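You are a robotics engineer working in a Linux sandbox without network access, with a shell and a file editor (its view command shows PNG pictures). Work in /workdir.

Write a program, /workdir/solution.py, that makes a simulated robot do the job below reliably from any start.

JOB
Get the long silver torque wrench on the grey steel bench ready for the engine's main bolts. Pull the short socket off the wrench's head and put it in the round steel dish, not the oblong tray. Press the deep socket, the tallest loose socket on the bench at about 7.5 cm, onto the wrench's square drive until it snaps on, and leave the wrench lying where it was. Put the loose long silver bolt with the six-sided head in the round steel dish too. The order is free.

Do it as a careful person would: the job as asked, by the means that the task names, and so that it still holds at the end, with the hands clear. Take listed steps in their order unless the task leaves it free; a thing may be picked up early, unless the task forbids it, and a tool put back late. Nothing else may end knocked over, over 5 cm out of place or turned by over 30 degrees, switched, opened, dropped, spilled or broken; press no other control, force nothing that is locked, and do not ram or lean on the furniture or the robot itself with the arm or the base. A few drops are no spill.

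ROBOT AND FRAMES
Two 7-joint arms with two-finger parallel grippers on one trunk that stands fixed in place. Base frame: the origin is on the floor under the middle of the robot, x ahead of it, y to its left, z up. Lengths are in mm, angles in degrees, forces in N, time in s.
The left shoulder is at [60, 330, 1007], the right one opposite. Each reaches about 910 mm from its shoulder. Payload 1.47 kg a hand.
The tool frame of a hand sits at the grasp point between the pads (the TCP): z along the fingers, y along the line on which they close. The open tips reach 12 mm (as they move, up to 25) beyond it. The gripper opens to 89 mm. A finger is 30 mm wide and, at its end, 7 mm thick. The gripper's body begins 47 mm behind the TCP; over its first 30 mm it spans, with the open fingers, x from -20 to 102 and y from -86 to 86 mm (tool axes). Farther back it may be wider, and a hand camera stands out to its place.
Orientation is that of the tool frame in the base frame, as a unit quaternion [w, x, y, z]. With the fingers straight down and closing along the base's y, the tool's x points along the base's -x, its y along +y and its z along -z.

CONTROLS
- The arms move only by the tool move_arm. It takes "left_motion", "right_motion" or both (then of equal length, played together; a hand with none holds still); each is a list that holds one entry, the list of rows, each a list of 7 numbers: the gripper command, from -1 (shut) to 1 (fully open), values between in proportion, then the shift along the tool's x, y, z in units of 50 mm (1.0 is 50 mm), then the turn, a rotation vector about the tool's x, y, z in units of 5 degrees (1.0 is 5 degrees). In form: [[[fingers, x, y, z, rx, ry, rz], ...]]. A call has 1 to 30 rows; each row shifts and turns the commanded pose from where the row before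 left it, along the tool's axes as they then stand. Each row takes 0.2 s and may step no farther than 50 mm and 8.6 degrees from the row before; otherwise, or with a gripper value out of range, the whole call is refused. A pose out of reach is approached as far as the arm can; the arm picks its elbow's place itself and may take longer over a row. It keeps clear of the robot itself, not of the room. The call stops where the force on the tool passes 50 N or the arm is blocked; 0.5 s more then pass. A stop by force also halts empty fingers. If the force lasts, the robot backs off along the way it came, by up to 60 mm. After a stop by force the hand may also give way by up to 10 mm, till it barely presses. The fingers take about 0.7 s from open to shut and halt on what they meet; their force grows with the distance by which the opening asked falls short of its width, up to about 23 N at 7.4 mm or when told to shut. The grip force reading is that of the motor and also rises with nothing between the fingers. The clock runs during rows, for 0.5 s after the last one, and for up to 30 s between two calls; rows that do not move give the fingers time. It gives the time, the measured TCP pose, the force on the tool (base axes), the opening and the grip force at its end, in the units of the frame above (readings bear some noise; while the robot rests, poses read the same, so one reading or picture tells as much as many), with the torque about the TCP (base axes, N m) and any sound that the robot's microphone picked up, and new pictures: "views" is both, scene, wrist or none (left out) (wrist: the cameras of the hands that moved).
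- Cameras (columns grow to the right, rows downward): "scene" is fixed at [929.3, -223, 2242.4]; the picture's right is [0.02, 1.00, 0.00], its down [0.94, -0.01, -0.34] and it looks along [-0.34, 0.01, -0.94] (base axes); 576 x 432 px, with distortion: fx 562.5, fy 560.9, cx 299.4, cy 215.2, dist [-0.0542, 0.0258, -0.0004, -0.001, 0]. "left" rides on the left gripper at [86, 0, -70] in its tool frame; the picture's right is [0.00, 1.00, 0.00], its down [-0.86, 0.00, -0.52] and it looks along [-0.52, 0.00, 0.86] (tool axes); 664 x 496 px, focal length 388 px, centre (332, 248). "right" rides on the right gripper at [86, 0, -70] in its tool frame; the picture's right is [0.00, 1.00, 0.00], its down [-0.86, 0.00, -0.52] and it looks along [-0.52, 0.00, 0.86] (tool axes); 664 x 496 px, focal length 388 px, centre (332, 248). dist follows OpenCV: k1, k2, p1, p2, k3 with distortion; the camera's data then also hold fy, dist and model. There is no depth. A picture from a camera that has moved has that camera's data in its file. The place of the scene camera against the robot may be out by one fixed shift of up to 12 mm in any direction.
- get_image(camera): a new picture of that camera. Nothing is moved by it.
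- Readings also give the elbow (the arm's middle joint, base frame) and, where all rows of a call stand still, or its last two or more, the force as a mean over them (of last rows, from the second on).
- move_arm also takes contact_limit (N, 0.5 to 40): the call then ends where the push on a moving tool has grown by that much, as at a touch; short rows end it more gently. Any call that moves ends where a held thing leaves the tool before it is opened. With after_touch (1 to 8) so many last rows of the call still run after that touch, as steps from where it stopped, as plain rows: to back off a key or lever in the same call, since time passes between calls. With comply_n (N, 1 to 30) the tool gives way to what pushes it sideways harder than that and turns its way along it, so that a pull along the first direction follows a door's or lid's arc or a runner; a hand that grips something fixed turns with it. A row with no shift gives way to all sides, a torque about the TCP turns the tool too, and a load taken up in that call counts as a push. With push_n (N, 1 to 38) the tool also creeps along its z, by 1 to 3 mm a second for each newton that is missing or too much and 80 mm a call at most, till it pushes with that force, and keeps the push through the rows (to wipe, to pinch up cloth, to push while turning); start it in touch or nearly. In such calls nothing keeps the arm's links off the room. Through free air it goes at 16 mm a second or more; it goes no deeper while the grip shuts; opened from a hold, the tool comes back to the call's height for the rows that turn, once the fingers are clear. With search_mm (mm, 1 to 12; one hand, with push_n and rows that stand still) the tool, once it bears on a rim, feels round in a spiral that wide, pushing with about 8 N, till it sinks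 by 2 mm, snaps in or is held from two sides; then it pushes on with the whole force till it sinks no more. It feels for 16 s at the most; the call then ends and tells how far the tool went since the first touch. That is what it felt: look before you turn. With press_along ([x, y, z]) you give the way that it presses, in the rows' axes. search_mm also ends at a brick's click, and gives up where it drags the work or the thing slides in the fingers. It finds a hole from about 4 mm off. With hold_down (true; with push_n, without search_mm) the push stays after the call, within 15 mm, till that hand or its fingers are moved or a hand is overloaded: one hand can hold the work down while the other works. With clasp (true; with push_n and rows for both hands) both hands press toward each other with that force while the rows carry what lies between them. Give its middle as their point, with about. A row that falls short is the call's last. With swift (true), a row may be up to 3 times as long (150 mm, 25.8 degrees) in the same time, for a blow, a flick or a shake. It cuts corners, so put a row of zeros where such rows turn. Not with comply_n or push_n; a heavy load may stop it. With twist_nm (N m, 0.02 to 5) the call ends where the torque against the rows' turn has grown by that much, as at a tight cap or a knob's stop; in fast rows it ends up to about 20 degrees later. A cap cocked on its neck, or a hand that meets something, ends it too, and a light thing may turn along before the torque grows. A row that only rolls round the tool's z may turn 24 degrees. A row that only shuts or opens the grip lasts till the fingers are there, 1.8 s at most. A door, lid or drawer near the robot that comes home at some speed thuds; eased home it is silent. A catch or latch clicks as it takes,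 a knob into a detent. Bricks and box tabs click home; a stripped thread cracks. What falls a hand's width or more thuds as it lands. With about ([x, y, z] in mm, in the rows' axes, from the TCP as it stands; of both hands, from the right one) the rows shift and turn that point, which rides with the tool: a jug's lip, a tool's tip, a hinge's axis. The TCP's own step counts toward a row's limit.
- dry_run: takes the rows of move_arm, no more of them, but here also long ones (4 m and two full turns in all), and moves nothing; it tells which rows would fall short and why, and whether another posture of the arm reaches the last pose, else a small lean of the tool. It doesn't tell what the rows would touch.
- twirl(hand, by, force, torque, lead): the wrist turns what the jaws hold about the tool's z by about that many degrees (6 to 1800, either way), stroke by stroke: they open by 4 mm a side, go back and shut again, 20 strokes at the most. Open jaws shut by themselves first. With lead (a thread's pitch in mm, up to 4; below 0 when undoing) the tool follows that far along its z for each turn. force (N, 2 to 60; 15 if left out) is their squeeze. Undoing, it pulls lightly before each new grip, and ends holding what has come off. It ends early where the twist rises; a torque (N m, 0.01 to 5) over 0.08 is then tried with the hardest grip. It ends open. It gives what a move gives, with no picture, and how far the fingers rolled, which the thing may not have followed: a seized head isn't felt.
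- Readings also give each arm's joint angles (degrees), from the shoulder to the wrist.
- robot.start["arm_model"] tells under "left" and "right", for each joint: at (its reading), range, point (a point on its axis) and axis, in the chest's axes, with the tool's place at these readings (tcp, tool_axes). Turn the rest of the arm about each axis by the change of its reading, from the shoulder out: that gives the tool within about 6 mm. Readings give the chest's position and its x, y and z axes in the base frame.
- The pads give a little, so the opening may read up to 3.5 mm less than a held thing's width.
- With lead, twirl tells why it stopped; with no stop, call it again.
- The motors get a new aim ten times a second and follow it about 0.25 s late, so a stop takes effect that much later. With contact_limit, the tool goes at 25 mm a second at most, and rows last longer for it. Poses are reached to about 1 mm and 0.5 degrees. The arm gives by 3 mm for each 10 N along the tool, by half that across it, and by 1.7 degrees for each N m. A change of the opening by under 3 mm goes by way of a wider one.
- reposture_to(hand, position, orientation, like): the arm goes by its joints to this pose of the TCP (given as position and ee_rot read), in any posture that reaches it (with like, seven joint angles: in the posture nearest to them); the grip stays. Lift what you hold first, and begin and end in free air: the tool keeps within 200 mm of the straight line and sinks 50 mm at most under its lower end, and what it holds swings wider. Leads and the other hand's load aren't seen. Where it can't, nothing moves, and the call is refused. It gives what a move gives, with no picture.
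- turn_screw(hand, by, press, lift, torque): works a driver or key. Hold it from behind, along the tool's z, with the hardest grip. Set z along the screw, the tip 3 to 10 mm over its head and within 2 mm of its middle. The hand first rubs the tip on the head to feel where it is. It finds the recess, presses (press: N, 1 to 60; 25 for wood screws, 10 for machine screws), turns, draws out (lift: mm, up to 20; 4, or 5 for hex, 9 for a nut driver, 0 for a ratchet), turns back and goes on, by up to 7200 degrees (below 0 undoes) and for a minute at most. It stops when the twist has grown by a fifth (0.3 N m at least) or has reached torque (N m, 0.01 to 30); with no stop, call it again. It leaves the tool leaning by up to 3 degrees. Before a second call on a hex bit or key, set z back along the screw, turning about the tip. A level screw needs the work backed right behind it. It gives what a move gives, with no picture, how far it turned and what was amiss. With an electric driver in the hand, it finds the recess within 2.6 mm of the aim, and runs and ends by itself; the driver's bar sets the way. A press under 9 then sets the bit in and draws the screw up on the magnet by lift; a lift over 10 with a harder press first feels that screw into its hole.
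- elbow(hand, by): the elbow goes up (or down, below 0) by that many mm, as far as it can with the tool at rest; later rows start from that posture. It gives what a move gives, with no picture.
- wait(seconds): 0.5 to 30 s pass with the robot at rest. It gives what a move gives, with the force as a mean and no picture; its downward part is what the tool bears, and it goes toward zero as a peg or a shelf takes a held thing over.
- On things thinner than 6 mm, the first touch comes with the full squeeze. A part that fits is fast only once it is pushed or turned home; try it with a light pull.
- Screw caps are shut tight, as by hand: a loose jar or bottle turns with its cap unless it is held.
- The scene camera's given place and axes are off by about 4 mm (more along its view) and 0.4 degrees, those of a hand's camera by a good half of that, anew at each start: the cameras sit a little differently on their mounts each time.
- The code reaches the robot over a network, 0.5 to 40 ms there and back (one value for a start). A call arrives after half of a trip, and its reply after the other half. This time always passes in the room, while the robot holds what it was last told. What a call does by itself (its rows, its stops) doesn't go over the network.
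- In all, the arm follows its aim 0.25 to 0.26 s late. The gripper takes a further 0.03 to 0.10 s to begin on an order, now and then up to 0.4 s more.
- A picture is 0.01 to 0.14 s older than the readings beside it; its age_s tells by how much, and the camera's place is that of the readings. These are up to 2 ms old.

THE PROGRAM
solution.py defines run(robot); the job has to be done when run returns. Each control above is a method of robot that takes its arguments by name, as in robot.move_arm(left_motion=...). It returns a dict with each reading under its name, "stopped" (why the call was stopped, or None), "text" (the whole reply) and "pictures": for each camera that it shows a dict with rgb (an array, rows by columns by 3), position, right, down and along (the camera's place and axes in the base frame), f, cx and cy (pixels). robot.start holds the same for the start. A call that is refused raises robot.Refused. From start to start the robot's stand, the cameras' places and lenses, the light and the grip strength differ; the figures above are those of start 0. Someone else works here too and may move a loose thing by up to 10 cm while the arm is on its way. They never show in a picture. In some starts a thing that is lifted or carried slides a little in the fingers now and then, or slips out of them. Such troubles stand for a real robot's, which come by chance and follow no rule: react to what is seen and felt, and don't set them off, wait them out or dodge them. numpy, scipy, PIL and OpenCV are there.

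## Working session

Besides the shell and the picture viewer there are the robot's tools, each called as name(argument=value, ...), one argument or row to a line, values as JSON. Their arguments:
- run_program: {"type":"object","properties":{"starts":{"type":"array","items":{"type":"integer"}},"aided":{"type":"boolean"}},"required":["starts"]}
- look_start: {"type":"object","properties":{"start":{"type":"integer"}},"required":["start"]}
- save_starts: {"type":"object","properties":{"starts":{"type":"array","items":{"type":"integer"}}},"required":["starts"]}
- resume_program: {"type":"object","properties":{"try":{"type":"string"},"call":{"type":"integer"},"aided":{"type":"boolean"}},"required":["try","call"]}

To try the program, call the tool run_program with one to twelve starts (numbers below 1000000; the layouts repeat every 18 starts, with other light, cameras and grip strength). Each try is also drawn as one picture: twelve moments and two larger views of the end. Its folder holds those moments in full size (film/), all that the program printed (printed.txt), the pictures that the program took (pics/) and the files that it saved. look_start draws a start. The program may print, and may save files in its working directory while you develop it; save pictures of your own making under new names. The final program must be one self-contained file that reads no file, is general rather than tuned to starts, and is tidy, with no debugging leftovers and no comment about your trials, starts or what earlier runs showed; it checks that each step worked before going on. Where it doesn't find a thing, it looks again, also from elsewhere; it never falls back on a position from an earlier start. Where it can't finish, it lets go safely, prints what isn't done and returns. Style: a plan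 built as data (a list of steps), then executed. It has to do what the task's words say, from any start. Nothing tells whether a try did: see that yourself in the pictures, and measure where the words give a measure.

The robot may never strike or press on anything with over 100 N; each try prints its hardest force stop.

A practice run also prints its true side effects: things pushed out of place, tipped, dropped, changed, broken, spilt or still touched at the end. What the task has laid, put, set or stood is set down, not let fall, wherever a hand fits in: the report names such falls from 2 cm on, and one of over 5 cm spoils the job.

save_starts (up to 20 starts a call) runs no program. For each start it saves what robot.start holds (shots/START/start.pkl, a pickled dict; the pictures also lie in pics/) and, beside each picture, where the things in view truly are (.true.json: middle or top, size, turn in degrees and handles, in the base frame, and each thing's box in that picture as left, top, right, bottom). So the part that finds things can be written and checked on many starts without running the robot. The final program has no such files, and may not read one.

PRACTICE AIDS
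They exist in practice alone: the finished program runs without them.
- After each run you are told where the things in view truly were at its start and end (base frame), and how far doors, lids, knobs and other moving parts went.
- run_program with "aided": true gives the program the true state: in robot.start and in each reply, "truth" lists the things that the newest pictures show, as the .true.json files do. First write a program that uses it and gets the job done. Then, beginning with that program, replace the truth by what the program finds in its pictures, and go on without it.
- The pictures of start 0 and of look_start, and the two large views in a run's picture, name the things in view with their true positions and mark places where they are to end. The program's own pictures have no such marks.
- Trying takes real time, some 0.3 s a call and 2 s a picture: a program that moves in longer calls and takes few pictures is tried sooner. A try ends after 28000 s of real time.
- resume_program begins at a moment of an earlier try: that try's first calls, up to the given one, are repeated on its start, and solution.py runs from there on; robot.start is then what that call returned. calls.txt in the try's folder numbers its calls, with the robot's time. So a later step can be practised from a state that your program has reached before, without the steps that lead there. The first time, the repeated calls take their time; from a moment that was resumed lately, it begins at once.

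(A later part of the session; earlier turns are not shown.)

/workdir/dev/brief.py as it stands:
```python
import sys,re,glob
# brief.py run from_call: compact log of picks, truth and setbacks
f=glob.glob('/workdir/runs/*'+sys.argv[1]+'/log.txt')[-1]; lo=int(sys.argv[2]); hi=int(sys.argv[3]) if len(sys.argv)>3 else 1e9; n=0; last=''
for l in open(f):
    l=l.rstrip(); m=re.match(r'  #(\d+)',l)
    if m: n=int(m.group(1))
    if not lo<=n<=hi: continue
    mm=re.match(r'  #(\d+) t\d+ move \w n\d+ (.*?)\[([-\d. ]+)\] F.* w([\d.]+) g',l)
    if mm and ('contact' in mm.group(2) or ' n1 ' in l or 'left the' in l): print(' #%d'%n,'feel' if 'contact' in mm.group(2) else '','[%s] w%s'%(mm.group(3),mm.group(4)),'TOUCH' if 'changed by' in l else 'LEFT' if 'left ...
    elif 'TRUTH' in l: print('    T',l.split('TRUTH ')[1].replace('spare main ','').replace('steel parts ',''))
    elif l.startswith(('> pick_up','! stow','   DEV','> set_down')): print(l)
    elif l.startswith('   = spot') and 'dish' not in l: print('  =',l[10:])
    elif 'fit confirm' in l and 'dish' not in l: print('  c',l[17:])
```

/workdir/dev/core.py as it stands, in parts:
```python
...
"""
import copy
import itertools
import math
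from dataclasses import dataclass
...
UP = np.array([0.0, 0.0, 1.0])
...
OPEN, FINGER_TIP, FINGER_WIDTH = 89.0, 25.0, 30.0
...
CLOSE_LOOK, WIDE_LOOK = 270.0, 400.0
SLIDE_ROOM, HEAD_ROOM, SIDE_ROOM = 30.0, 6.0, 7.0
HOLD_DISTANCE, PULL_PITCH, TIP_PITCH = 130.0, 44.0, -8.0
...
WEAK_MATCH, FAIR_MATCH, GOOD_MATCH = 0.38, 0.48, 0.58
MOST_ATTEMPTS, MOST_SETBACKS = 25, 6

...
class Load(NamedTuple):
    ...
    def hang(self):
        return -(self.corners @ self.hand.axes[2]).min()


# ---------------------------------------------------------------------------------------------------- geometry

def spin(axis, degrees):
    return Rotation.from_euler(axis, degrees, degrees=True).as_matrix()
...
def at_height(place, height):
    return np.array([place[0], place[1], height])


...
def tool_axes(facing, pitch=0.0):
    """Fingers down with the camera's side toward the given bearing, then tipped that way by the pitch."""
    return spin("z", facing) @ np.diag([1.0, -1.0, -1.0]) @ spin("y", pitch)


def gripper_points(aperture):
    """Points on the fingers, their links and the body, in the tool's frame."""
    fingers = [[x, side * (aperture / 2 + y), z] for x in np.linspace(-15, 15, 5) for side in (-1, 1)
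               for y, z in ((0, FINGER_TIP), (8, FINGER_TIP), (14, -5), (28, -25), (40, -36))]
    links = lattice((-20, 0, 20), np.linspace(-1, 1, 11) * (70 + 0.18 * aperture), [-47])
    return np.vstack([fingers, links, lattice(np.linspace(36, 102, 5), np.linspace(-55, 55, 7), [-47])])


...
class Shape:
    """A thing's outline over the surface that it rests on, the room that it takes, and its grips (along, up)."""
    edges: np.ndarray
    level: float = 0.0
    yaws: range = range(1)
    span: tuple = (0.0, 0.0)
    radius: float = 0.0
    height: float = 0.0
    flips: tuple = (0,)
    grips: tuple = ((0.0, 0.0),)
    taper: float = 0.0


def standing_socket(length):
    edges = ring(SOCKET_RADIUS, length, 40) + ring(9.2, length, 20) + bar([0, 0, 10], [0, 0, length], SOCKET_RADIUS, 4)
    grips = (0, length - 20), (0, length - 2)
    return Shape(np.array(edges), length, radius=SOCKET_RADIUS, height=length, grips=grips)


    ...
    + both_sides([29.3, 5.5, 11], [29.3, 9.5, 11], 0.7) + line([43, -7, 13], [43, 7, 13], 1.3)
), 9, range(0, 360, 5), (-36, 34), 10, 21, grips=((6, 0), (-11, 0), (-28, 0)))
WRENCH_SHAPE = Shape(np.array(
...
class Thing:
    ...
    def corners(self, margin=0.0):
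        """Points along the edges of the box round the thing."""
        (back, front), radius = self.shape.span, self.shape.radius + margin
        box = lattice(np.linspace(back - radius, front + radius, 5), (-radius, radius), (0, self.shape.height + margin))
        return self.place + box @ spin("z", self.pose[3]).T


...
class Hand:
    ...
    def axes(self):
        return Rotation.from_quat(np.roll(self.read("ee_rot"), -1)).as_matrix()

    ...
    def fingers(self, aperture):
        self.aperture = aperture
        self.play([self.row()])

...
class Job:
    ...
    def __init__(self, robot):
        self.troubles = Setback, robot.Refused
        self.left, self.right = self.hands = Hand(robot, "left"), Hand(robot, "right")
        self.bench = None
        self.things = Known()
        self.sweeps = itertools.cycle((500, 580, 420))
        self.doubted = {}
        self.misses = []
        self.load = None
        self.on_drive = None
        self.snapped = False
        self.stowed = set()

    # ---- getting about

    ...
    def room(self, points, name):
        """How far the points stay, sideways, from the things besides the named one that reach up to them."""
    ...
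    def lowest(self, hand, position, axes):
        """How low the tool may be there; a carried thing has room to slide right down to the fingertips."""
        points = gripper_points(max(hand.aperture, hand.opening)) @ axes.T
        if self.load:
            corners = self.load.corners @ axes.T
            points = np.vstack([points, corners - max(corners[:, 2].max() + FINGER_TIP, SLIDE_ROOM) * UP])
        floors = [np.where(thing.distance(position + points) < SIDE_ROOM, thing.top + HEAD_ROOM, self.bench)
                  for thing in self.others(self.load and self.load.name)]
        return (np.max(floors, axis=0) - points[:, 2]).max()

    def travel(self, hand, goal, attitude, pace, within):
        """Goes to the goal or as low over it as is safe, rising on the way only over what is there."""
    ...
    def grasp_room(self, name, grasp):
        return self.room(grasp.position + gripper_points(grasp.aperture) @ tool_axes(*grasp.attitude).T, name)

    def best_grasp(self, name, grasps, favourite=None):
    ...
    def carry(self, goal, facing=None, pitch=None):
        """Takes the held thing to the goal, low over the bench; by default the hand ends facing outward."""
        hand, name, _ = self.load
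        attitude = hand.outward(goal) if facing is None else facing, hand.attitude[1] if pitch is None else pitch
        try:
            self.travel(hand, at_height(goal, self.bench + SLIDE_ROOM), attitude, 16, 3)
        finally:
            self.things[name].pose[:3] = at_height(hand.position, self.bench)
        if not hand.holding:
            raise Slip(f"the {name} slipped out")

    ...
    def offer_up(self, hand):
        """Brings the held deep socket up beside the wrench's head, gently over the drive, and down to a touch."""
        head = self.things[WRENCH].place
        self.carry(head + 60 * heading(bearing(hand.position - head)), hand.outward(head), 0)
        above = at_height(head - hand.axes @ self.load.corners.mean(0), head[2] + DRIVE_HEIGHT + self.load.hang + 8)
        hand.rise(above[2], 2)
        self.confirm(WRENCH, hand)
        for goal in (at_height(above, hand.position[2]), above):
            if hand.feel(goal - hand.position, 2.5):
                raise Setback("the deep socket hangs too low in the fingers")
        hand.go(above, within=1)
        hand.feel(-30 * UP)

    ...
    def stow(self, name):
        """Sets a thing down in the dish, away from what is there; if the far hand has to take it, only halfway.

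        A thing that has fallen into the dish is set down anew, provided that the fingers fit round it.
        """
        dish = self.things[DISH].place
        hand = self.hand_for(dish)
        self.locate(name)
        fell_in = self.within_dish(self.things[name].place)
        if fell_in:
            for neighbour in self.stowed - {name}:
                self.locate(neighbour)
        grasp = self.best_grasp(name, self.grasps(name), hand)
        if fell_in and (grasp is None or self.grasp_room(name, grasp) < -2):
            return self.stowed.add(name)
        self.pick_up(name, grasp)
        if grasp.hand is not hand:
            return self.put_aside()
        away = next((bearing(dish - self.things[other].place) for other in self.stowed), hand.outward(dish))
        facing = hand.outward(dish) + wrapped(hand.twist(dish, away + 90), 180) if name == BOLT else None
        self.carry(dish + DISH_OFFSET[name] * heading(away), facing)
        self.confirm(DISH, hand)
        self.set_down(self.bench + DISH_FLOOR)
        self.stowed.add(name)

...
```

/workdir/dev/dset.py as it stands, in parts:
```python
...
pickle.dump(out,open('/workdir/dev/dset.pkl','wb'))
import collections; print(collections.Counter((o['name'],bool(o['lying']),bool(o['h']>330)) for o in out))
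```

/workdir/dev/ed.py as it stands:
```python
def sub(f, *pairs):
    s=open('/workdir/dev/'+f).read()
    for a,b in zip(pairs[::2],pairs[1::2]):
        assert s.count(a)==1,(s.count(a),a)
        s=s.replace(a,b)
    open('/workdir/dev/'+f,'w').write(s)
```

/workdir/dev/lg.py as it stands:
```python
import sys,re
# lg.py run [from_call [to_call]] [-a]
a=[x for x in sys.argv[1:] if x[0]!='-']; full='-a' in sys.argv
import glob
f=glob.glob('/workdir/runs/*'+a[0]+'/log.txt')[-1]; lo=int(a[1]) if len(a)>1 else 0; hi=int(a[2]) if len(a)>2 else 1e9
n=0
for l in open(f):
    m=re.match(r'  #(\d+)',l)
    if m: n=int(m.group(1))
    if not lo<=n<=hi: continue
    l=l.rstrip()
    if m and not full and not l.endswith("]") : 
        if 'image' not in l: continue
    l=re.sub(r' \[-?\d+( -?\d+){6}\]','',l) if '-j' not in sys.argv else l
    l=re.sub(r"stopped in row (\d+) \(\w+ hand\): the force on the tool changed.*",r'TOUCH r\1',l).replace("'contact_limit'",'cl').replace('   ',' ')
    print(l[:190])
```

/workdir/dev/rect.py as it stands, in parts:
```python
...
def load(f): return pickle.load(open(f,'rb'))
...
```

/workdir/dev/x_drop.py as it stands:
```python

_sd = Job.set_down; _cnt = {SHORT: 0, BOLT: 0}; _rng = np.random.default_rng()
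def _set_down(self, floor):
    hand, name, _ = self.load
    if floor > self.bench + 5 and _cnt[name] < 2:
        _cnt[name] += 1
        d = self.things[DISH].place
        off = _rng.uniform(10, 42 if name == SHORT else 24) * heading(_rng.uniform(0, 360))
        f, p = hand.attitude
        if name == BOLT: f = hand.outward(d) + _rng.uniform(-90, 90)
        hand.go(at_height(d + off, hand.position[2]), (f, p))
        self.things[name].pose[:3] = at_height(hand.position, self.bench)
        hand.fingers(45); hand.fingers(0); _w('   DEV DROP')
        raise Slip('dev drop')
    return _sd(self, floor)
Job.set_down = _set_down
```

```bash
cd /workdir; for s in 102 104 108 109 112 106; do echo "== $s"; python3 dev/brief.py 026_start$s 75 | grep -v "^  [=c] \|feel\|\] w[0-9.]* $\|deep\|wrench" | awk '{printf "%s;", $0} END {print ""}' | sed 's/    T //g; s/ \+/ /g; s/! stow: dev drop;//g; s/pick_up //g' ; done
```

```text
== 102
> short socket right [30 0] w25 a47 room 58;socket [598 -14 820 -84 0];socket [591 -369 905 -118 0];socket [543 -395 905 -118 0];socket [543 -395 834 -114 0]; DEV DROP;> short socket right [60 0] w25 a47 room 8;socket [586 -367 906 -178 1];socket [562 -337 906 -178 0];socket [562 -336 834 178 0]; DEV DROP;> short socket right [75 0] w25 a35 room 9;socket [595 -367 907 99 1];> set_down;socket [595 -368 834 99 0];> bolt right [451 35] w10 a32 room 99;bolt [568 312 808 0 86];bolt [553 -113 838 -5 86];bolt [540 -349 887 -7 86];bolt [545 -350 885 -7 86];bolt [576 -378 885 -167 86];bolt [540 -376 822 177 86];bolt [541 -376 822 177 87]; DEV DROP;> bolt right [83 0] w10 a32 room 9;bolt [543 -376 822 177 86];bolt [542 -371 885 179 86];bolt [566 -383 886 126 86];bolt [581 -397 822 133 86];socket [592 -365 834 100 0]; DEV DROP;> bolt right [34 0] w10 a20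 room -0;bolt [581 -397 822 134 86];socket [590 -364 834 101 0];bolt [543 -373 888 9 86];socket [591 -365 834 98 0];> set_down;bolt [543 -373 822 9 86];bolt [542 -373 822 12 86];
== 104
 #83 [588.8 27.6 944.6] w0.3 LEFT;> short socket right [30 0] w25 a47 room 61;socket [594 -12 820 -84 0];socket [594 -370 834 -111 0];! stow: the short socket slipped out; #124 [593.4 -369.3 913.4] w0.0 LEFT;> short socket right [0 0] w25 a35 room 9;socket [593 -370 834 -110 0]; #136 [593.1 -367.1 912.2] w0.2 LEFT;socket [592 -369 834 -104 0];! stow: the thing in the right hand slipped out;> short socket right [345 0] w25 a47 room 8;socket [592 -368 834 -104 1];socket [599 -367 906 -94 1];socket [592 -397 906 -94 1];socket [555 -403 827 -43 89];socket [536 -382 827 132 86]; DEV DROP;> short socket right [41 0] w25 a47 room 7;socket [537 -382 827 133 87]; #165 [594.5 -365.7 903.0] w0.1 LEFT;socket [577 -340 826 4 90];! stow: the thing in the right hand slipped out;> short socket right [273 0] w25 a35 room 7;socket [578 -342 827 3 89];socket [564 -389 827 75 87];! stow: the short socket slipped out; #180 [594.4 -365.7 905.3] w0.1 LEFT;socket [564 -387 826 77 89];socket [564 -387 826 78 90];> short socket right [348 0] w25 a35 room 9;socket [563 -387 826 78 90];socket [594 -367 888 85 90];socket [521 -355 891 85 90];socket [520 -376 826 -83 89]; DEV DROP;> short socket right [5 20] w25 a35 room 7;socket [521 -376 827 -84 89];socket [584 -367 892 -93 89];> set_down;socket [582 -367 826 -93 89];socket [582 -367 826 -93 90];> bolt right [451 35] w10 a32 room 99;bolt [570 312 808 -1 86];bolt [553 -114 837 -6 86];bolt [544 -350 885 -9 86];bolt [547 -348 886 -9 86];bolt [586 -362 885 -148 86];bolt [599 -352 836 51 108];socket [582 -367 826 -94 90]; DEV DROP;
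== 108
> short socket right [30 0] w25 a47 room 86;socket [604 -33 820 -82 0];socket [593 -419 907 -122 0];socket [578 -405 906 -122 0];socket [578 -404 834 -118 0]; DEV DROP;> short socket right [15 0] w25 a47 room 10;socket [592 -419 905 -142 0];socket [556 -450 906 -142 0];socket [550 -464 836 -151 38]; DEV DROP;> short socket right [345 0] w25 a47 room 8;! stow: the short socket is not seen under the hand;> short socket right [345 0] w25 a47 room 11;! stow: the short socket is not seen under the hand;> short socket right [345 0] w25 a47 room 8;socket [550 -463 836 -148 35];! stow: the hand met something on its way to the short socket;socket [550 -464 836 -149 38];> short socket right [345 0] w25 a47 room 9;socket [550 -465 836 -148 34];! stow: the hand met something on its way to the short socket;> short socket right [15 0] w25 a47 room 5;socket [554 -461 834 -145 0];dish [560 -414 822 -89 2];socket [558 -466 838 -145 6];dish [560 -414 821 -89 0];socket [558 -464 834 -148 0];! stow: the fingers did not close on the short socket;> short socket right [90 20] w25 a35 room 8;socket [586 -418 899 113 0];> set_down;socket [588 -418 834 113 0];> bolt right [451 35] w10 a32 room 99;bolt [570 262 808 -1 86];bolt [559 -178 837 -123 86];bolt [541 -419 884 170 86];bolt [574 -401 884 -37 86];bolt [557 -397 822 117 86]; DEV DROP;> bolt right [365 0] w10 a56 room 8;bolt [559 -401 822 86 86];bolt [544 -418 886 -18 86];bolt [551 -391 886 122 86];bolt [560 -394 822 119 86]; DEV DROP;> bolt right [366 0] w10 a56 room 5;bolt [561 -398 822 87 86];bolt [544 -417 886 -18 86];> set_down;bolt [544 -417 822 -18 86];bolt [543 -417 822 -22 86];
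== 109
> short socket right [30 0] w25 a47 room 64;socket [594 39 820 -83 0];socket [591 -314 906 -112 0];socket [584 -321 906 -112 0];socket [585 -321 834 -109 0]; DEV DROP;> short socket right [345 0] w25 a47 room 10;socket [585 -320 834 -109 1];socket [593 -314 907 -92 2];socket [593 -314 906 -92 2];socket [577 -285 907 -92 2];socket [584 -268 836 -81 31]; DEV DROP;> short socket right [345 0] w25 a47 room 8;socket [582 -270 835 -88 9];! stow: the hand met something on its way to the short socket;socket [581 -273 834 -89 0];> short socket right [240 20] w25 a47 room 8; #128 [586.2 -296.4 917.1] w0.1 LEFT;socket [571 -313 826 -36 90];! stow: the thing in the right hand slipped out;> short socket right [54 0] w25 a47 room 15;socket [573 -314 827 -35 90];socket [593 -315 892 -87 90];socket [593 -315 891 -87 90];> set_down;socket [594 -314 826 -87 90];> bolt left [451 0] w10 a32 room 99; #159 [572.2 296.6 857.8] w0.0 LEFT;bolt [583 363 808 -171 87];! stow: the thing in the left hand slipped out;> bolt left [276 0] w10 a32 room 99;bolt [586 363 808 -171 86];bolt [593 34 839 -116 86];> set_down;bolt [593 34 808 -116 86];bolt [592 33 808 -116 87];> bolt right [331 0] w10 a32 room 18;bolt [593 34 808 -116 86];bolt [545 -326 885 4 86];bolt [542 -312 886 -138 87];bolt [535 -317 822 -133 86]; DEV DROP;> bolt right [304 0] w10 a32 room 7;bolt [536 -317 822 -135 86];bolt [545 -324 885 11 86];bolt [560 -289 885 -159 86];bolt [556 -304 822 -19 86];socket [595 -314 826 -86 90]; DEV DROP;> bolt right [299 0] w10 a56 room 7;bolt [563 -304 822 20 86];socket [597 -303 827 -53 86];bolt [544 -305 886 173 86];> set_down;bolt [545 -306 822 172 86];bolt [544 -306 822 169 86];
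== 112
> short socket right [30 0] w25 a47 room 61;socket [594 37 820 -83 0];socket [590 -315 903 -112 0];socket [593 -314 905 -112 1];socket [572 -307 905 -112 0];socket [578 -343 826 -167 90]; DEV DROP;> short socket right [281 0] w25 a35 room 7;socket [579 -343 826 -166 90];socket [601 -314 891 -87 90];socket [558 -335 890 -87 90];socket [573 -333 826 -92 90]; DEV DROP;> short socket right [357 0] w25 a35 room 9;socket [573 -333 826 -93 90];socket [592 -314 891 -89 90];> set_down;socket [593 -313 826 -89 90];socket [593 -313 826 -88 90];> bolt left [451 0] w10 a32 room 99;bolt [570 361 808 -1 86];bolt [599 36 838 -120 86];> set_down;bolt [599 35 808 -120 86];> bolt right [331 0] w10 a32 room 27;bolt [599 36 808 -120 86];bolt [545 -323 885 -179 86];bolt [585 -316 885 -162 86];bolt [550 -313 822 -17 86];socket [593 -313 826 -87 90]; DEV DROP;> bolt right [40 0] w10 a44 room 7;bolt [551 -316 822 -37 86];socket [593 -313 826 -86 90];bolt [544 -322 885 -165 87];socket [593 -313 826 -85 90];bolt [576 -310 886 -37 87];bolt [556 -306 822 -45 86];socket [588 -317 826 -80 90];bolt [556 -307 822 -43 86]; DEV DROP;> bolt right [34 0] w10 a32 room 11;bolt [557 -307 822 -43 86];bolt [546 -288 886 8 86];> set_down;bolt [546 -288 848 9 86];bolt [548 -299 822 142 86];
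== 106
> short socket right [30 0] w25 a47 room 60;socket [596 -14 820 -84 1];socket [596 -368 905 -118 1];socket [573 -355 905 -118 1];socket [574 -391 826 -175 90]; DEV DROP;> short socket right [272 0] w25 a35 room 10;socket [601 -368 891 -91 90];socket [571 -338 891 -91 90];socket [581 -331 827 -95 90];socket [581 -331 826 -95 90]; DEV DROP;> short socket right [319 0] w25 a74 room 2;dish [551 -375 821 -92 0];socket [580 -334 828 -121 86];socket [579 -336 826 -123 90];! stow: the fingers did not close on the short socket;> short socket right [361 35] w25 a74 room 8;dish [565 -392 821 -72 0];socket [569 -342 828 -97 89];socket [568 -350 826 -96 90];! stow: the fingers did not close on the short socket;> short socket right [390 35] w25 a74 room 6;dish [587 -403 821 -59 0];socket [561 -360 828 -67 92];dish [586 -404 821 -56 0];socket [559 -364 826 -58 90];! stow: the fingers did not close on the short socket;> short socket right [426 35] w25 a74 room 9;dish [603 -407 821 -45 0];socket [555 -384 837 144 84];socket [568 -389 827 157 86];! stow: the fingers did not close on the short socket;> short socket right [336 20] w40 a50 room 7;socket [568 -389 827 156 87];socket [631 -410 891 172 87];> set_down;socket [632 -410 827 172 87];dish [603 -407 821 -44 0];socket [632 -409 827 173 86];> bolt right [451 35] w10 a32 room 99;bolt [569 312 808 -1 86];bolt [594 -140 881 -116 86];bolt [587 -420 885 172 86];bolt [619 -437 885 -178 86];bolt [612 -437 834 58 106]; DEV DROP;> bolt right [236 35] w10 a56 room -5;bolt [609 -438 835 56 106];! stow: the hand met something on its way to the bolt;bolt [609 -439 835 55 106];> bolt right [235 35] w10 a56 room -3;! stow: the bolt is not seen under the hand;> bolt right [235 35] w10 a56 room -4;bolt [609 -439 835 54 106];! stow: the hand met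 something on its way to the bolt;> bolt right [235 35] w10 a56 room -6;bolt [604 -427 822 61 86];dish [603 -407 821 -43 0];socket [632 -410 827 174 86];! stow: the hand met something on its way to the bolt;> bolt right [352 0] w10 a44 room 8;bolt [604 -424 822 81 86];socket [634 -397 827 171 86];bolt [587 -418 886 -7 86];bolt [599 -429 886 18 86];bolt [600 -423 822 24 86];socket [634 -398 827 171 86]; DEV DROP;> bolt right [294 0] w10 a20 room 7;socket [629 -395 827 -172 87];socket [629 -396 827 -172 86];bolt [603 -422 822 27 86];bolt [608 -420 822 31 86];! stow: the fingers did not close on the bolt;bolt [610 -419 822 35 86];> bolt right [272 20] w10 a44 room 6;socket [629 -395 827 -172 86];bolt [615 -417 822 11 86];socket [639 -399 827 153 89];bolt [584 -404 884 34 86];socket [639 -399 827 153 90];> set_down;bolt [584 -403 822 34 86];bolt [585 -403 822 37 86];
```

```bash
cd /workdir; for s in 019_start31 019_start35 019_start37 020_start31 017_start23; do echo "== $s"; python3 dev/brief.py $s 75 | grep -v "^  [=c] \|deep\|wrench" | grep -B3 -A4 "LEFT\|slipped" | awk '{printf "%s;", $0} END {print ""}' | sed 's/    T //g; s/ \+/ /g; s/pick_up //g; s/the thing in the//g' | cut -c1-1500; done
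```

```text
== 019_start31
 #84 feel [595.2 -11.2 825.8] w47.2 ; #85 [595.3 -11.0 825.9] w24.7 ;socket [594 -12 820 -85 0]; #86 [596.2 -211.8 867.2] w0.0 LEFT;socket [603 -184 812 -167 90];! stow:  right hand slipped out;> short socket right [373 20] w40 a62 room 7; #97 feel [602.3 -184.5 830.9] w62.0 ; #98 [602.2 -184.3 831.1] w39.9 ;socket [594 -368 891 178 89];--; #117 feel [592.3 -11.6 826.3] w46.8 ; #118 [592.4 -11.6 827.2] w25.7 ;socket [592 -10 812 -149 90]; #119 [593.0 -82.9 856.7] w0.0 LEFT;socket [592 -32 812 -156 90];! stow:  right hand slipped out;> short socket right [114 0] w25 a47 room 99; #130 feel [592.3 -33.6 827.6] w46.8 ; #131 [592.4 -33.7 827.4] w26.1 ;socket [592 -32 812 -155 89]; #132 [595.7 -120.8 862.3] w0.0 LEFT;socket [593 -63 812 16 90];! stow:  right hand slipped out;> short socket right [108 0] w25 a47 room 69; #144 feel [596.0 -61.8 825.2] w46.6 ; #145 [596.1 -61.8 826.7] w25.4 ;socket [596 -61 813 9 88]; #146 [595.1 -187.9 856.9] w0.0 LEFT;socket [573 -130 813 -4 90];! stow:  right hand slipped out;> short socket right [105 0] w25 a60 room 9; #158 feel [573.4 -130.1 826.0] w60.2 ; #159 [573.2 -130.1 826.1] w25.6 ;socket [573 -130 813 14 90]; #160 [593.2 -368.3 903.6] w0.0 LEFT;socket [601 -354 834 -63 0];! stow:  right hand slipped out;> bolt right [451 35] w10 a32 room 99; #179 feel [567.9 297.1 829.9] w32.1 ; #180 [568.6 297.1 831.4] w9.9 ;bolt [568 311 808 -1 86]; #181 [567.8 219.8 860.7] w0.0 LEFT;bolt [571 303 808 -1 86];! stow:  right hand slipped out;> bolt right 
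== 019_start35
> short socket right [30 0] w25 a47 room 57; #97 feel [603.7 -14.1 828.0] w47.7 ; #98 [603.8 -14.2 827.7] w24.6 ; #99 [600.2 -176.6 864.1] w0.0 LEFT;socket [609 -144 812 -172 90];! stow:  right hand slipped out;> short socket right [368 35] w40 a62 room 7; #111 feel [610.1 -142.8 831.1] w61.7 ; #112 [610.0 -142.8 831.0] w40.2 ;socket [609 -143 812 -173 90];--;socket [591 -368 894 176 90];socket [591 -368 897 176 90];socket [592 -368 900 176 90]; #118 [593.0 -291.7 909.6] w0.5 LEFT;socket [599 -359 826 1 90];> bolt right [451 35] w10 a32 room 99; #140 feel [570.2 297.5 829.7] w32.2 ; #141 [570.2 297.5 829.7] w9.9 ;bolt [570 312 808 -1 86]; #142 [564.6 157.5 861.1] w0.0 LEFT;bolt [563 239 808 -9 86];! stow:  right hand slipped out;> bolt right [428 20] w10 a32 room 99; #156 feel [558.3 231.0 830.9] w32.8 ; #157 [559.3 230.6 831.0] w9.8 ;bolt [563 240 808 -10 86];
== 019_start37
 #86 feel [665.7 -97.3 900.1] w24.9 ; #87 feel [665.0 -99.4 901.3] w24.9 ; #89 feel [666.2 -99.4 893.3] w24.9 TOUCH; #97 [579.9 -48.6 901.2] w0.4 LEFT; #109 feel [570.1 -25.5 827.7] w46.0 ; #110 [570.7 -26.0 827.8] w25.4 ;> set_down; #113 feel [580.0 -50.9 854.4] w25.4 TOUCH; #114 [580.0 -50.8 854.4] w41.1 ; #125 feel [593.1 -44.6 856.3] w47.6 ; #126 [592.9 -44.4 856.3] w25.2 ; #128 [620.6 -62.5 902.8] w0.0 LEFT; #140 feel [613.9 -62.6 855.7] w46.9 ; #141 [614.4 -62.2 856.1] w25.0 ; #144 feel [666.8 -98.4 900.8] w25.0 ; #145 feel [667.5 -98.5 900.9] w25.0 ;--; #167 feel [593.3 37.5 826.8] w47.7 ; #168 [593.5 37.4 827.6] w25.2 ;socket [593 37 820 -84 1]; #169 [605.9 -259.0 913.2] w0.0 LEFT;socket [603 -199 820 -96 0];! stow:  right hand slipped out;> short socket right [15 0] w25 a47 room 14; #180 feel [604.4 -198.4 827.4] w47.3 ; #181 [604.2 -198.7 827.1] w24.4 ; #182 [605.2 -248.8 913.2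] w0.0 LEFT;socket [602 -200 820 -93 0];! stow:  right hand slipped out;> short socket right [15 0] w25 a47 room 15; #194 feel [601.5 -200.4 827.9] w47.2 ; #195 [601.6 -200.4 827.8] w24.7 ; #196 [605.2 -272.1 913.1] w0.0 LEFT;socket [601 -221 820 -93 0];! stow:  right hand slipped out;> short socket right [0 0] w25 a47 room 8; #208 feel [599.4 -223.8 826.5] w47.0 ; #209 [599.3 -223.7 827.0] w25.3 ;socket [601 -224 820 -93 0]; #210 [605.0 -282.7 913.2] w0.0 LEFT;socket [594 -188 812 -175 90];! stow:  right hand slipped out;! stow: the short socket is not where it was;! stow: the short socket is
== 020_start31
 #110 feel [635.0 -36.2 826.5] w47.3 ; #111 [635.0 -36.0 826.4] w25.8 ;socket [635 -36 812 6 90]; #112 [627.1 -154.4 932.0] w0.1 LEFT;socket [598 -124 812 -178 90];! stow:  right hand slipped out;> short socket right [113 0] w25 a60 room 15; #123 feel [597.3 -125.5 826.6] w59.9 ; #124 [597.4 -125.7 826.9] w26.0 ;socket [596 -121 813 -174 86]; #125 [600.2 -184.0 859.2] w0.1 LEFT;socket [606 -138 812 26 90];! stow:  right hand slipped out;> short socket right [116 0] w25 a47 room 10; #136 feel [603.2 -132.3 827.1] w47.9 ; #137 [603.2 -132.3 827.3] w25.4 ; #138 [605.1 -211.4 860.7] w0.1 LEFT;socket [639 -170 812 11 90];! stow:  right hand slipped out;> short socket right [371 20] w40 a62 room -6; #151 feel [633.0 -172.4 832.3] w62.4 ; #152 [632.9 -171.2 830.9] w39.8 ;socket [640 -170 814 11 90];--; #173 [569.0 297.3 829.9] w10.1 ;bolt [569 311 808 -1 86];bolt [568 -113 838 -8 86]; #175 [564.7 -296.4 899.8] w0.1 LEFT;bolt [566 -208 808 -8 86];! stow:  right hand slipped out;> bolt right [443 0] w10 a32 room 29; #187 feel [564.0 -215.6 825.7] w32.9 ; #188 [563.9 -215.6 825.6] w9.9 ;bolt [565 -208 808 -8 86];bolt [560 -420 886 -14 87];> set_down; #191 feel [560.3 -427.2 859.7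] w0.0 LEFT;bolt [565 -421 822 -8 86];! stow:  right hand slipped out;> bolt right [260 0] w10 a32 room 15; #200 feel [564.1 -428.4 840.9] w32.5 ; #201 [564.0 -428.4 840.7] w9.9 ;bolt [565 -421 822 -9 86];
== 017_start23
> short socket right [30 0] w25 a47 room 63; #83 feel [593.0 -10.7 827.2] w47.6 ; #84 [593.3 -10.7 827.3] w25.1 ; #85 [592.1 -314.4 914.1] w0.0 LEFT;socket [556 -276 813 40 84];! stow:  right hand slipped out;! stow: the short socket is not where it was;> short socket right [278 0] w25 a60 room 9; #130 feel [553.1 -269.2 827.3] w59.6 ; #131 [553.3 -269.2 827.8] w25.4 ;--; #144 feel [589.9 -370.0 841.7] w35.6 ; #145 [590.0 -370.1 841.8] w24.1 ;socket [599 -371 826 88 89]; #146 [594.5 -368.2 905.6] w0.1 LEFT;socket [597 -374 826 86 90];! stow:  right hand slipped out;> short socket right [356 0] w25 a35 room 0; #155 feel [588.5 -373.5 841.5] w35.8 ; #156 [588.6 -373.5 841.5] w25.7 ;socket [602 -367 889 86 90];--; #175 feel [569.6 295.6 830.5] w31.9 ; #176 [569.5 295.6 830.5] w9.7 ;bolt [570 312 808 -2 86]; #177 [556.0 -123.6 858.9] w0.0 LEFT;bolt [577 -49 808 -95 86];! stow:  right hand slipped out;> bolt right [354 0] w10 a32 room 22; #189 feel [569.3 -47.8 827.0] w32.7 ; #190 [569.3 -47.7 827.1] w9.8 ;bolt [545 -376 886 178 90];
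```

```bash
cd /workdir/dev; grep -n "SLIDE_ROOM\|gripper_points" p1.py p2.py; python3 - <<'E'
from ed import sub
sub('p1.py',
'SLIDE_ROOM, HEAD_ROOM, SIDE_ROOM = 30.0, 6.0, 7.0','CARRY_HEIGHT, HEAD_ROOM, SIDE_ROOM = 45.0, 6.0, 7.0',
'MOST_ATTEMPTS, MOST_SETBACKS = 25, 6','MOST_ATTEMPTS, MOST_SETBACKS, MOST_RETAKES = 25, 6, 4',
'''    """A thing's outline over the surface that it rests on, the room that it takes, and its grips (along, up)."""
''','''    """A thing's outline over the surface that it rests on, and the room that it takes.

    Its grips are places (along, up) to grasp it; its sag is how far it can slide down in the fingers and stay held.
    """
''',
'    taper: float = 0.0\n','    sag: float = 30.0\n    taper: float = 0.0\n',
'height=length, grips=grips)','height=length, grips=grips, sag=min(length - 2, 45))',
'grips=((6, 0), (-11, 0), (-28, 0)))','grips=((6, 0), (-11, 0), (-28, 0)), sag=9)',
'''        return -(self.corners @ self.hand.axes[2]).min()
''','''        return -(self.corners @ self.hand.axes[2]).min()

    @property
    def middle(self):
        return self.corners.mean(0)
''',
'import copy\n','import collections\nimport copy\n',
)
sub('p2.py',
'''        """How low the tool may be there; a carried thing has room to slide right down to the fingertips."""
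''','''        """How low the tool may be there; a carried thing has room to slide down in the fingers."""
''',
'''            corners = self.load.corners @ axes.T
            points = np.vstack([points, corners - max(corners[:, 2].max() + FINGER_TIP, SLIDE_ROOM) * UP])
''','''            points = np.vstack([points, self.load.corners @ axes.T - self.things[self.load.name].shape.sag * UP])
''',
'''        return self.room(grasp.position + gripper_points(grasp.aperture) @ tool_axes(*grasp.attitude).T, name)
''','''        """The room that the hand has, all the way from open to shut."""
        points = np.vstack([gripper_points(aperture) for aperture in np.linspace(grasp.aperture, grasp.width, 4)])
        return self.room(grasp.position + points @ tool_axes(*grasp.attitude).T, name)
''',
'''        try:
            self.travel(hand, at_height(goal, self.bench + SLIDE_ROOM), attitude, 16, 3)
        finally:
            self.things[name].pose[:3] = at_height(hand.position, self.bench)
''','''        position = at_height(goal - tool_axes(*attitude) @ self.load.middle, self.bench + CARRY_HEIGHT)
        try:
            self.travel(hand, position, attitude, 16, 3)
        finally:
            self.things[name].pose[:3] = at_height(hand.position + hand.axes @ self.load.middle, self.bench)
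''',
'hand.axes @ self.load.corners.mean(0), head[2]','hand.axes @ self.load.middle, head[2]',
'''        self.stowed = set()
''','''        self.stowed = set()
        self.retakes = collections.Counter()
''',
'''        if fell_in:
            for neighbour''','''        if fell_in:
            self.retakes[name] += 1
            for neighbour''',
'(grasp is None or self.grasp_room(name, grasp) < -2):','(self.retakes[name] > MOST_RETAKES or grasp is None or self.grasp_room(name, grasp) < -2):',
)
sub('p1.py','def gripper_points(aperture):','@functools.cache\ndef gripper_points(aperture):','import itertools\n','import functools\nimport itertools\n')
E
./mk.sh dev/x_drop.py; awk 'length > 120 {print FILENAME": "FNR": "length}' core.py; python3 t_dish.py core
```

```text
p1.py:38:SLIDE_ROOM, HEAD_ROOM, SIDE_ROOM = 30.0, 6.0, 7.0
p1.py:110:def gripper_points(aperture):
p2.py:228:        points = gripper_points(max(hand.aperture, hand.opening)) @ axes.T
p2.py:231:            points = np.vstack([points, corners - max(corners[:, 2].max() + FINGER_TIP, SLIDE_ROOM) * UP])
p2.py:400:        return self.room(grasp.position + gripper_points(grasp.aperture) @ tool_axes(*grasp.attitude).T, name)
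p2.py:452:            self.travel(hand, at_height(goal, self.bench + SLIDE_ROOM), attitude, 16, 3)
short standing         >=2: 39  >=0: 40  >=-2: 40  >=-4: 40 of 40  min 1  1.2s
short lying            >=2: 32  >=0: 35  >=-2: 38  >=-4: 40 of 40  min -3  0.3s
short standing wall    >=2: 39  >=0: 40  >=-2: 40  >=-4: 40 of 40  min 1  1.3s
short lying wall       >=2: 12  >=0: 19  >=-2: 29  >=-4: 35 of 40  min -6  0.4s
bolt+standing          >=2: 39  >=0: 39  >=-2: 40  >=-4: 40 of 40  min -0  0.6s
bolt+lying             >=2: 38  >=0: 39  >=-2: 40  >=-4: 40 of 40  min -1  0.6s
bolt wall+standing     >=2: 37  >=0: 38  >=-2: 40  >=-4: 40 of 40  min -1  0.9s
```

run_program(
  starts=[104,108,109,112,106,103],
  aided=true,
)

```text
start 104: the program ran to its end; ended at 347 s after 187 calls; force stops 0; side effects: none; picture: runs/027_start104/film.png
truly, at the start (base frame, mm): torque wrench middle [660.0, -303.0, 818.0], turned -90.0 degrees; spare main bolt middle [569.0, 312.0, 808.0], turned 0.0 degrees; steel parts dish middle [559.0, -365.0, 821.0], turned -90.0 degrees; deep socket middle [570.0, -230.0, 837.0], turned -90.0 degrees; socket middle [660.0, -150.0, 845.0], turned -90.0 degrees; torque setting grip middle [660.0, -541.0, 815.0], turned to 200.0 degrees (shut 0.0, open 300.0)
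truly, at the end (base frame, mm): torque wrench middle [665.0, -301.0, 818.0], turned -91.0 degrees; spare main bolt middle [544.0, -364.0, 822.0], turned -1.0 degrees; steel parts dish middle [559.0, -365.0, 821.0], turned -90.0 degrees; socket middle [594.0, -367.0, 834.0], turned -112.0 degrees; torque setting grip middle [662.0, -539.0, 815.0], turned to 200.1 degrees (shut 0.0, open 300.0); deep socket middle [666.0, -148.0, 862.0], turned -89.0 degrees
truly, parts that move: torque setting grip turns from 0 (shut) to 300 (open) degrees: 200 at the start, 200 to 200.2 on the way, 200.1 at the end; fastener drawer slides from 0 (shut) to 360 (open) mm: 0 at the start, 0 to 0 on the way, 0 at the end; gasket drawer slides from 0 (shut) to 360 (open) mm: 0 at the start, 0 to 0 on the way, 0 at the end
Setback in 'put the short socket in the dish': dev drop
Setback in 'put the short socket in the dish': dev drop
Setback in 'put the bolt in the dish': dev drop
Setback in 'put the bolt in the dish': dev drop
All done.

start 108: the program ran to its end; ended at 337 s after 182 calls; force stops 0; side effects: none; picture: runs/027_start108/film.png
truly, at the start (base frame, mm): torque wrench middle [660.0, -353.0, 818.0], turned -90.0 degrees; spare main bolt middle [569.0, 262.0, 808.0], turned 0.0 degrees; steel parts dish middle [559.0, -415.0, 821.0], turned -90.0 degrees; deep socket middle [570.0, -280.0, 837.0], turned -90.0 degrees; socket middle [660.0, -200.0, 845.0], turned -90.0 degrees
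truly, at the end (base frame, mm): torque wrench middle [667.0, -353.0, 818.0], turned -91.0 degrees; spare main bolt middle [545.0, -412.0, 822.0], turned -6.0 degrees; steel parts dish middle [559.0, -415.0, 821.0], turned -90.0 degrees; socket middle [593.0, -420.0, 834.0], turned 168.0 degrees; deep socket middle [670.0, -200.0, 862.0], turned -78.0 degrees; torque setting grip middle [661.0, -590.0, 815.0], turned to 200.1 degrees (shut 0.0, open 300.0)
truly, parts that move: torque setting grip turns from 0 (shut) to 300 (open) degrees: 200 at the start, 200 to 200.2 on the way, 200.1 at the end; fastener drawer slides from 0 (shut) to 360 (open) mm: 0 at the start, 0 to 0 on the way, 0 at the end; gasket drawer slides from 0 (shut) to 360 (open) mm: 0 at the start, 0 to 0 on the way, 0 at the end; ratchet reverse lever turns from -25 (shut) to 25 (open) degrees: -25 at the start, -25 to -25 on the way, -25 at the end
Setback in 'put the short socket in the dish': dev drop
Setback in 'put the short socket in the dish': dev drop
Setback in 'put the bolt in the dish': dev drop
Setback in 'put the bolt in the dish': dev drop
All done.

start 109: the program ran to its end; ended at 498 s after 265 calls; force stops 0; side effects: none; picture: runs/027_start109/film.png
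truly, at the start (base frame, mm): torque wrench middle [660.0, -253.0, 818.0], turned -90.0 degrees; spare main bolt middle [569.0, 362.0, 808.0], turned 0.0 degrees; steel parts dish middle [559.0, -315.0, 821.0], turned -90.0 degrees; deep socket middle [570.0, -180.0, 837.0], turned -90.0 degrees; socket middle [660.0, -100.0, 845.0], turned -90.0 degrees
truly, at the end (base frame, mm): torque wrench middle [664.0, -251.0, 818.0], turned -91.0 degrees; spare main bolt middle [558.0, -289.0, 822.0], turned -9.0 degrees; steel parts dish middle [573.0, -287.0, 821.0], turned -89.0 degrees; socket middle [610.0, -284.0, 826.0], turned -85.0 degrees; torque setting grip middle [662.0, -489.0, 815.0], turned to 200.1 degrees (shut 0.0, open 300.0); deep socket middle [666.0, -98.0, 862.0], turned -114.0 degrees
truly, parts that move: torque setting grip turns from 0 (shut) to 300 (open) degrees: 200 at the start, 200 to 200.2 on the way, 200.1 at the end; fastener drawer slides from 0 (shut) to 360 (open) mm: 0 at the start, 0 to 0 on the way, 0 at the end; gasket drawer slides from 0 (shut) to 360 (open) mm: 0 at the start, 0 to 0 on the way, 0 at the end; ratchet reverse lever turns from -25 (shut) to 25 (open) degrees: -25 at the start, -25 to -25 on the way, -25 at the end
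Setback in 'press the deep socket onto the drive': the hand met something on its way to the deep socket
Setback in 'put the short socket in the dish': the thing in the right hand slipped out
Setback in 'put the short socket in the dish': dev drop
Setback in 'put the short socket in the dish': dev drop
Setback in 'put the bolt in the dish': the thing in the right hand slipped out
Setback in 'put the bolt in the dish': the thing in the right hand slipped out
Setback in 'put the bolt in the dish': dev drop
Setback in 'put the bolt in the dish': dev drop
Setback in 'put the bolt in the dish': the thing in the right hand slipped out
All done.

start 112: the program ran to its end; ended at 377 s after 197 calls; force stops 0; side effects: none; picture: runs/027_start112/film.png
truly, at the start (base frame, mm): torque wrench middle [660.0, -253.0, 818.0], turned -90.0 degrees; spare main bolt middle [569.0, 362.0, 808.0], turned 0.0 degrees; steel parts dish middle [559.0, -315.0, 821.0], turned -90.0 degrees; deep socket middle [570.0, -180.0, 837.0], turned -90.0 degrees; socket middle [660.0, -100.0, 845.0], turned -90.0 degrees; paste brush middle [820.0, 212.0, 805.0], turned -85.0 degrees
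truly, at the end (base frame, mm): torque wrench middle [665.0, -250.0, 818.0], turned -91.0 degrees; spare main bolt middle [545.0, -317.0, 822.0], turned -180.0 degrees; steel parts dish middle [560.0, -315.0, 821.0], turned -91.0 degrees; socket middle [595.0, -314.0, 826.0], turned -88.0 degrees; torque setting grip middle [663.0, -488.0, 815.0], turned to 200.1 degrees (shut 0.0, open 300.0); deep socket middle [667.0, -97.0, 862.0], turned -84.0 degrees
truly, parts that move: torque setting grip turns from 0 (shut) to 300 (open) degrees: 200 at the start, 200 to 200.2 on the way, 200.1 at the end; fastener drawer slides from 0 (shut) to 360 (open) mm: 0 at the start, 0 to 0 on the way, 0 at the end; gasket drawer slides from 0 (shut) to 360 (open) mm: 0 at the start, 0 to 0 on the way, 0 at the end; ratchet reverse lever turns from -25 (shut) to 25 (open) degrees: -25 at the start, -25 to -25 on the way, -25 at the end
Setback in 'put the short socket in the dish': dev drop
Setback in 'put the short socket in the dish': dev drop
Setback in 'put the bolt in the dish': dev drop
Setback in 'put the bolt in the dish': dev drop
All done.

start 106: the program ran to its end; ended at 358 s after 184 calls; force stops 0; side effects: none; picture: runs/027_start106/film.png
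truly, at the start (base frame, mm): torque wrench middle [660.0, -303.0, 818.0], turned -90.0 degrees; spare main bolt middle [569.0, 312.0, 808.0], turned 0.0 degrees; steel parts dish middle [559.0, -365.0, 821.0], turned -90.0 degrees; deep socket middle [570.0, -230.0, 837.0], turned -90.0 degrees
truly, at the end (base frame, mm): torque wrench middle [664.0, -303.0, 818.0], turned -91.0 degrees; spare main bolt middle [545.0, -363.0, 822.0], turned 164.0 degrees; steel parts dish middle [559.0, -365.0, 821.0], turned -90.0 degrees; socket middle [594.0, -367.0, 834.0], turned -28.0 degrees; torque setting grip middle [661.0, -541.0, 815.0], turned to 200.2 degrees (shut 0.0, open 300.0); deep socket middle [665.0, -150.0, 862.0], turned -89.0 degrees
truly, parts that move: torque setting grip turns from 0 (shut) to 300 (open) degrees: 200 at the start, 200 to 200.3 on the way, 200.2 at the end; fastener drawer slides from 0 (shut) to 360 (open) mm: 0 at the start, 0 to 0 on the way, 0 at the end; gasket drawer slides from 0 (shut) to 360 (open) mm: 0 at the start, 0 to 0 on the way, 0 at the end; ratchet reverse lever turns from -25 (shut) to 25 (open) degrees: -25 at the start, -25 to -25 on the way, -25 at the end
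Setback in 'put the short socket in the dish': dev drop
Setback in 'put the short socket in the dish': dev drop
Setback in 'put the bolt in the dish': dev drop
Setback in 'put the bolt in the dish': dev drop
All done.

start 103: the program ran to its end; ended at 467 s after 262 calls; force stops 0; side effects: none; picture: runs/027_start103/film.png
truly, at the start (base frame, mm): torque wrench middle [660.0, -303.0, 818.0], turned -90.0 degrees; spare main bolt middle [569.0, 312.0, 808.0], turned 0.0 degrees; steel parts dish middle [559.0, -365.0, 821.0], turned -90.0 degrees; deep socket middle [570.0, -230.0, 837.0], turned -90.0 degrees; socket middle [660.0, -150.0, 845.0], turned -90.0 degrees
truly, at the end (base frame, mm): torque wrench middle [662.0, -303.0, 818.0], turned -90.0 degrees; spare main bolt middle [544.0, -366.0, 822.0], turned 16.0 degrees; steel parts dish middle [559.0, -365.0, 821.0], turned -90.0 degrees; socket middle [593.0, -363.0, 827.0], turned 86.0 degrees; torque setting grip middle [661.0, -541.0, 815.0], turned to 200.2 degrees (shut 0.0, open 300.0); deep socket middle [663.0, -150.0, 862.0], turned -89.0 degrees
truly, parts that move: torque setting grip turns from 0 (shut) to 300 (open) degrees: 200 at the start, 200 to 200.3 on the way, 200.2 at the end; fastener drawer slides from 0 (shut) to 360 (open) mm: 0 at the start, 0 to 0 on the way, 0 at the end; gasket drawer slides from 0 (shut) to 360 (open) mm: 0 at the start, 0 to 0 on the way, 0 at the end; ratchet reverse lever turns from -25 (shut) to 25 (open) degrees: -25 at the start, -25 to -25 on the way, -25 at the end
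Setback in 'put the short socket in the dish': the thing in the right hand slipped out
Setback in 'put the short socket in the dish': the thing in the right hand slipped out
Setback in 'put the short socket in the dish': dev drop
Setback in 'put the short socket in the dish': the short socket is not seen under the hand
Setback in 'put the short socket in the dish': dev drop
Setback in 'put the bolt in the dish': the thing in the right hand slipped out
Setback in 'put the bolt in the dish': dev drop
Setback in 'put the bolt in the dish': dev drop
Setback in 'put the bolt in the dish': the thing in the right hand slipped out
All done.
```

```bash
cd /workdir; python3 dev/lg.py 027_start109 52 82 -a | cut -c1-150; grep -n "TRUTH steel" runs/027_start109/log.txt; python3 dev/brief.py 027_start104 130 145
```

```text
  #52 image right
   fit inspect_drive short socket0 [668.5 -101.0 819.6 268.9] 0.34
   fit inspect_drive deep socket0 [665.1 -97.1 837.6 268.9] 0.29
   fit <genexpr> ? [665.4 -97.5 800.2 269.9] 0.86
   fit <genexpr> ? [665.3 -97.9 800.2 283.9] 0.60
   fit <genexpr> ? [665.4 -97.8 800.2 343.9] 0.54
 = on drive None None
> press_on
> locate deep socket
  #53 t120 move r n5  [536.1 -191.2 964.1] F[-0.5 -0.1 0.0] w88.8 g0
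  #54 image right
   best deep socket0 [571.1 -180.2 800.2 0.0] 0.84 | next deep socket0 [643.8 -110.9 800.2 0.0] 0.41
 = spot deep socket deep socket0 [571.1 -180.2 800.2 0.0] 0.84
> pick_up deep socket right [15 0] w25 a47 room 26
  #55 t125 move r n7  [571.6 -179.4 913.7] F[-0.1 -0.0 0.3] w47.1 g0
> confirm deep socket
  #56 image right
   fit confirm deep socket0 [571.5 -180.4 800.2 0.0] 0.72
  #57 t129 move r n15 {cl: 4.0} [571.1 -181.4 865.0] F[-0.8 -0.5 2.9] w47.1 g0 ["TOUCH r15
  TRUTH steel parts dish [573 -287 821 -89 0]
! pick_up: the hand met something on its way to the deep socket
! press_on: the hand met something on its way to the deep socket
> clear_hands
  #58 t130 move r n5  [570.9 -180.8 971.7] F[-0.4 -0.1 0.4] w47.1 g0
  #59 t133 repo r n0  [460.3 -419.2 1096.8] F[-0.5 -0.5 -0.2] w47.1 g0
 = bench 800.2000000000002
> inspect_drive
> locate wrench
  #60 t137 move r n12  [631.2 -110.7 964.4] F[0.2 0.1 -0.2] w88.7 g0
  #61 image right
   best wrench0 [665.6 -97.0 800.2 269.2] 0.78 | next wrench0 [655.1 -202.1 800.2 101.1] 0.33
 = spot wrench wrench0 [665.6 -97.0 800.2 269.2] 0.78
  #62 t139 move r n4  [628.8 -163.4 967.7] F[-0.0 -0.2 0.3] w88.7 g0
  #63 image right
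   fit inspect_drive short socket0 [668.1 -99.6 818.5 269.2] 0.33
   fit inspect_drive deep socket0 [664.7 -96.3 839.5 269.2] 0.28
   fit <genexpr> ? [665.3 -97.4 800.2 269.7] 0.86
   fit <genexpr> ? [665.4 -97.4 800.2 284.2] 0.58
   fit <genexpr> ? [665.6 -97.9 800.2 344.2] 0.55
 = on drive None None
> press_on
> locate deep socket
  #64 t141 move r n5  [535.0 -190.5 964.1] F[-0.4 -0.1 -0.1] w88.7 g0
  #65 image right
   best deep socket0 [570.7 -180.1 800.2 0.0] 0.84 | next deep socket0 [646.2 -110.9 800.2 0.0] 0.41
 = spot deep socket deep socket0 [570.7 -180.1 800.2 0.0] 0.84
> pick_up deep socket right [45 0] w25 a47 room 29
  #66 t146 move r n9  [570.6 -181.6 913.6] F[0.4 0.2 0.2] w47.3 g0
  #67 t148 move r n3  [570.6 -179.6 913.6] F[-0.1 -0.2 -0.0] w47.3 g0
> confirm deep socket
  #68 image right
   fit confirm deep socket0 [571.2 -179.7 800.2 0.0] 0.77
  #69 t151 move r n15 {cl: 4.0} [571.1 -179.9 855.5] F[1.7 -0.9 0.5] w47.3 g0
  #70 t152 move r n1  [570.8 -179.7 855.3] F[-0.7 0.2 0.1] w24.7 g28
  TRUTH deep socket [570 -180 838 -90 0]
> offer_up
> carry
  #71 t155 move r n11  [619.8 -136.3 898.9] F[0.1 0.1 -1.0] w24.7 g27
  TRUTH deep socket [619 -136 881 -114 1]
> confirm wrench
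  #72 image right
   fit confirm wrench0 [666.4 -98.4 800.2 269.4] 0.75
  #73 t159 move r n16 {cl: 2.5} [665.3 -98.8 900.3] F[0.5 -0.5 -1.0] w24.7 g28
  TRUTH deep socket [665 -99 883 -114 1]
  #74 t160 move r n1 {cl: 2.5} [665.5 -97.2 901.0] F[-0.8 0.9 -0.9] w24.7 g27
  TRUTH deep socket [665 -97 883 -114 1]
  #75 t161 move r n3  [665.4 -97.6 900.3] F[0.2 0.2 -1.4] w24.7 g28
  #76 t163 move r n8 {cl: 4.0} [665.5 -97.7 881.0] F[-0.4 -0.7 0.5] w24.7 g28 ["TOUCH r7
  TRUTH deep socket [665 -98 863 -114 1]
  #77 t167 move r n6 {'push_n': 25.0, 'search_mm': 5} [665.7 -97.1 879.6] F[-2.7 -1.6 8.6] w24.7 g27 ['the right tool went since the first touch: [0.1
  TRUTH torque wrench [664 -250 818 -90 0]
  TRUTH deep socket [665 -97 862 -114 0]
  #78 t169 move r n4  [666.1 -97.4 879.6] F[-0.1 1.7 -5.5] w24.7 g28
  TRUTH torque wrench [664 -251 818 -90 0]
  TRUTH deep socket [665 -98 862 -114 0]
  #79 t170 move r n2  [666.2 -97.5 879.6] F[1.1 -2.0 -0.2] w24.7 g28
  TRUTH torque wrench [664 -251 818 -91 0]
  TRUTH deep socket [666 -98 862 -114 0]
 = holds_fast True
  #80 t172 move r n1  [665.9 -96.8 878.8] F[0.2 -0.3 0.1] w40.4 g0
  #81 t174 move r n6  [666.1 -97.2 938.5] F[-0.7 -0.3 0.7] w40.4 g0
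> inspect_drive
> locate wrench
  #82 t175 move r n3  [666.3 -97.0 951.3] F[-0.0 -0.3 0.1] w40.4 g0
3:      TRUTH steel parts dish [559 -315 821 -90 0]
52:      TRUTH steel parts dish [572 -287 821 -91 0]
128:      TRUTH steel parts dish [573 -287 821 -89 0]
  = bolt bolt0 [568.9 310.6 800.4 270.8] 0.84
> pick_up bolt right [451 35] w10 a32 room 99
  c bolt0 [569.7 309.3 800.4 270.1] 0.78
 #135 feel [571.3 298.4 832.3] w32.3 
 #136  [570.9 298.6 832.1] w9.5 
    T bolt [571 311 808 -1 86]
    T bolt [561 -169 819 -132 86]
    T bolt [542 -362 862 174 86]
    T bolt [544 -363 865 175 86]
    T bolt [579 -349 865 -63 86]
 #142  [568.3 -354.7 888.9] w44.9 
    T bolt [552 -338 822 -63 86]
 #143  [568.3 -354.9 889.0] w0.0 
   DEV DROP
! stow: dev drop
```

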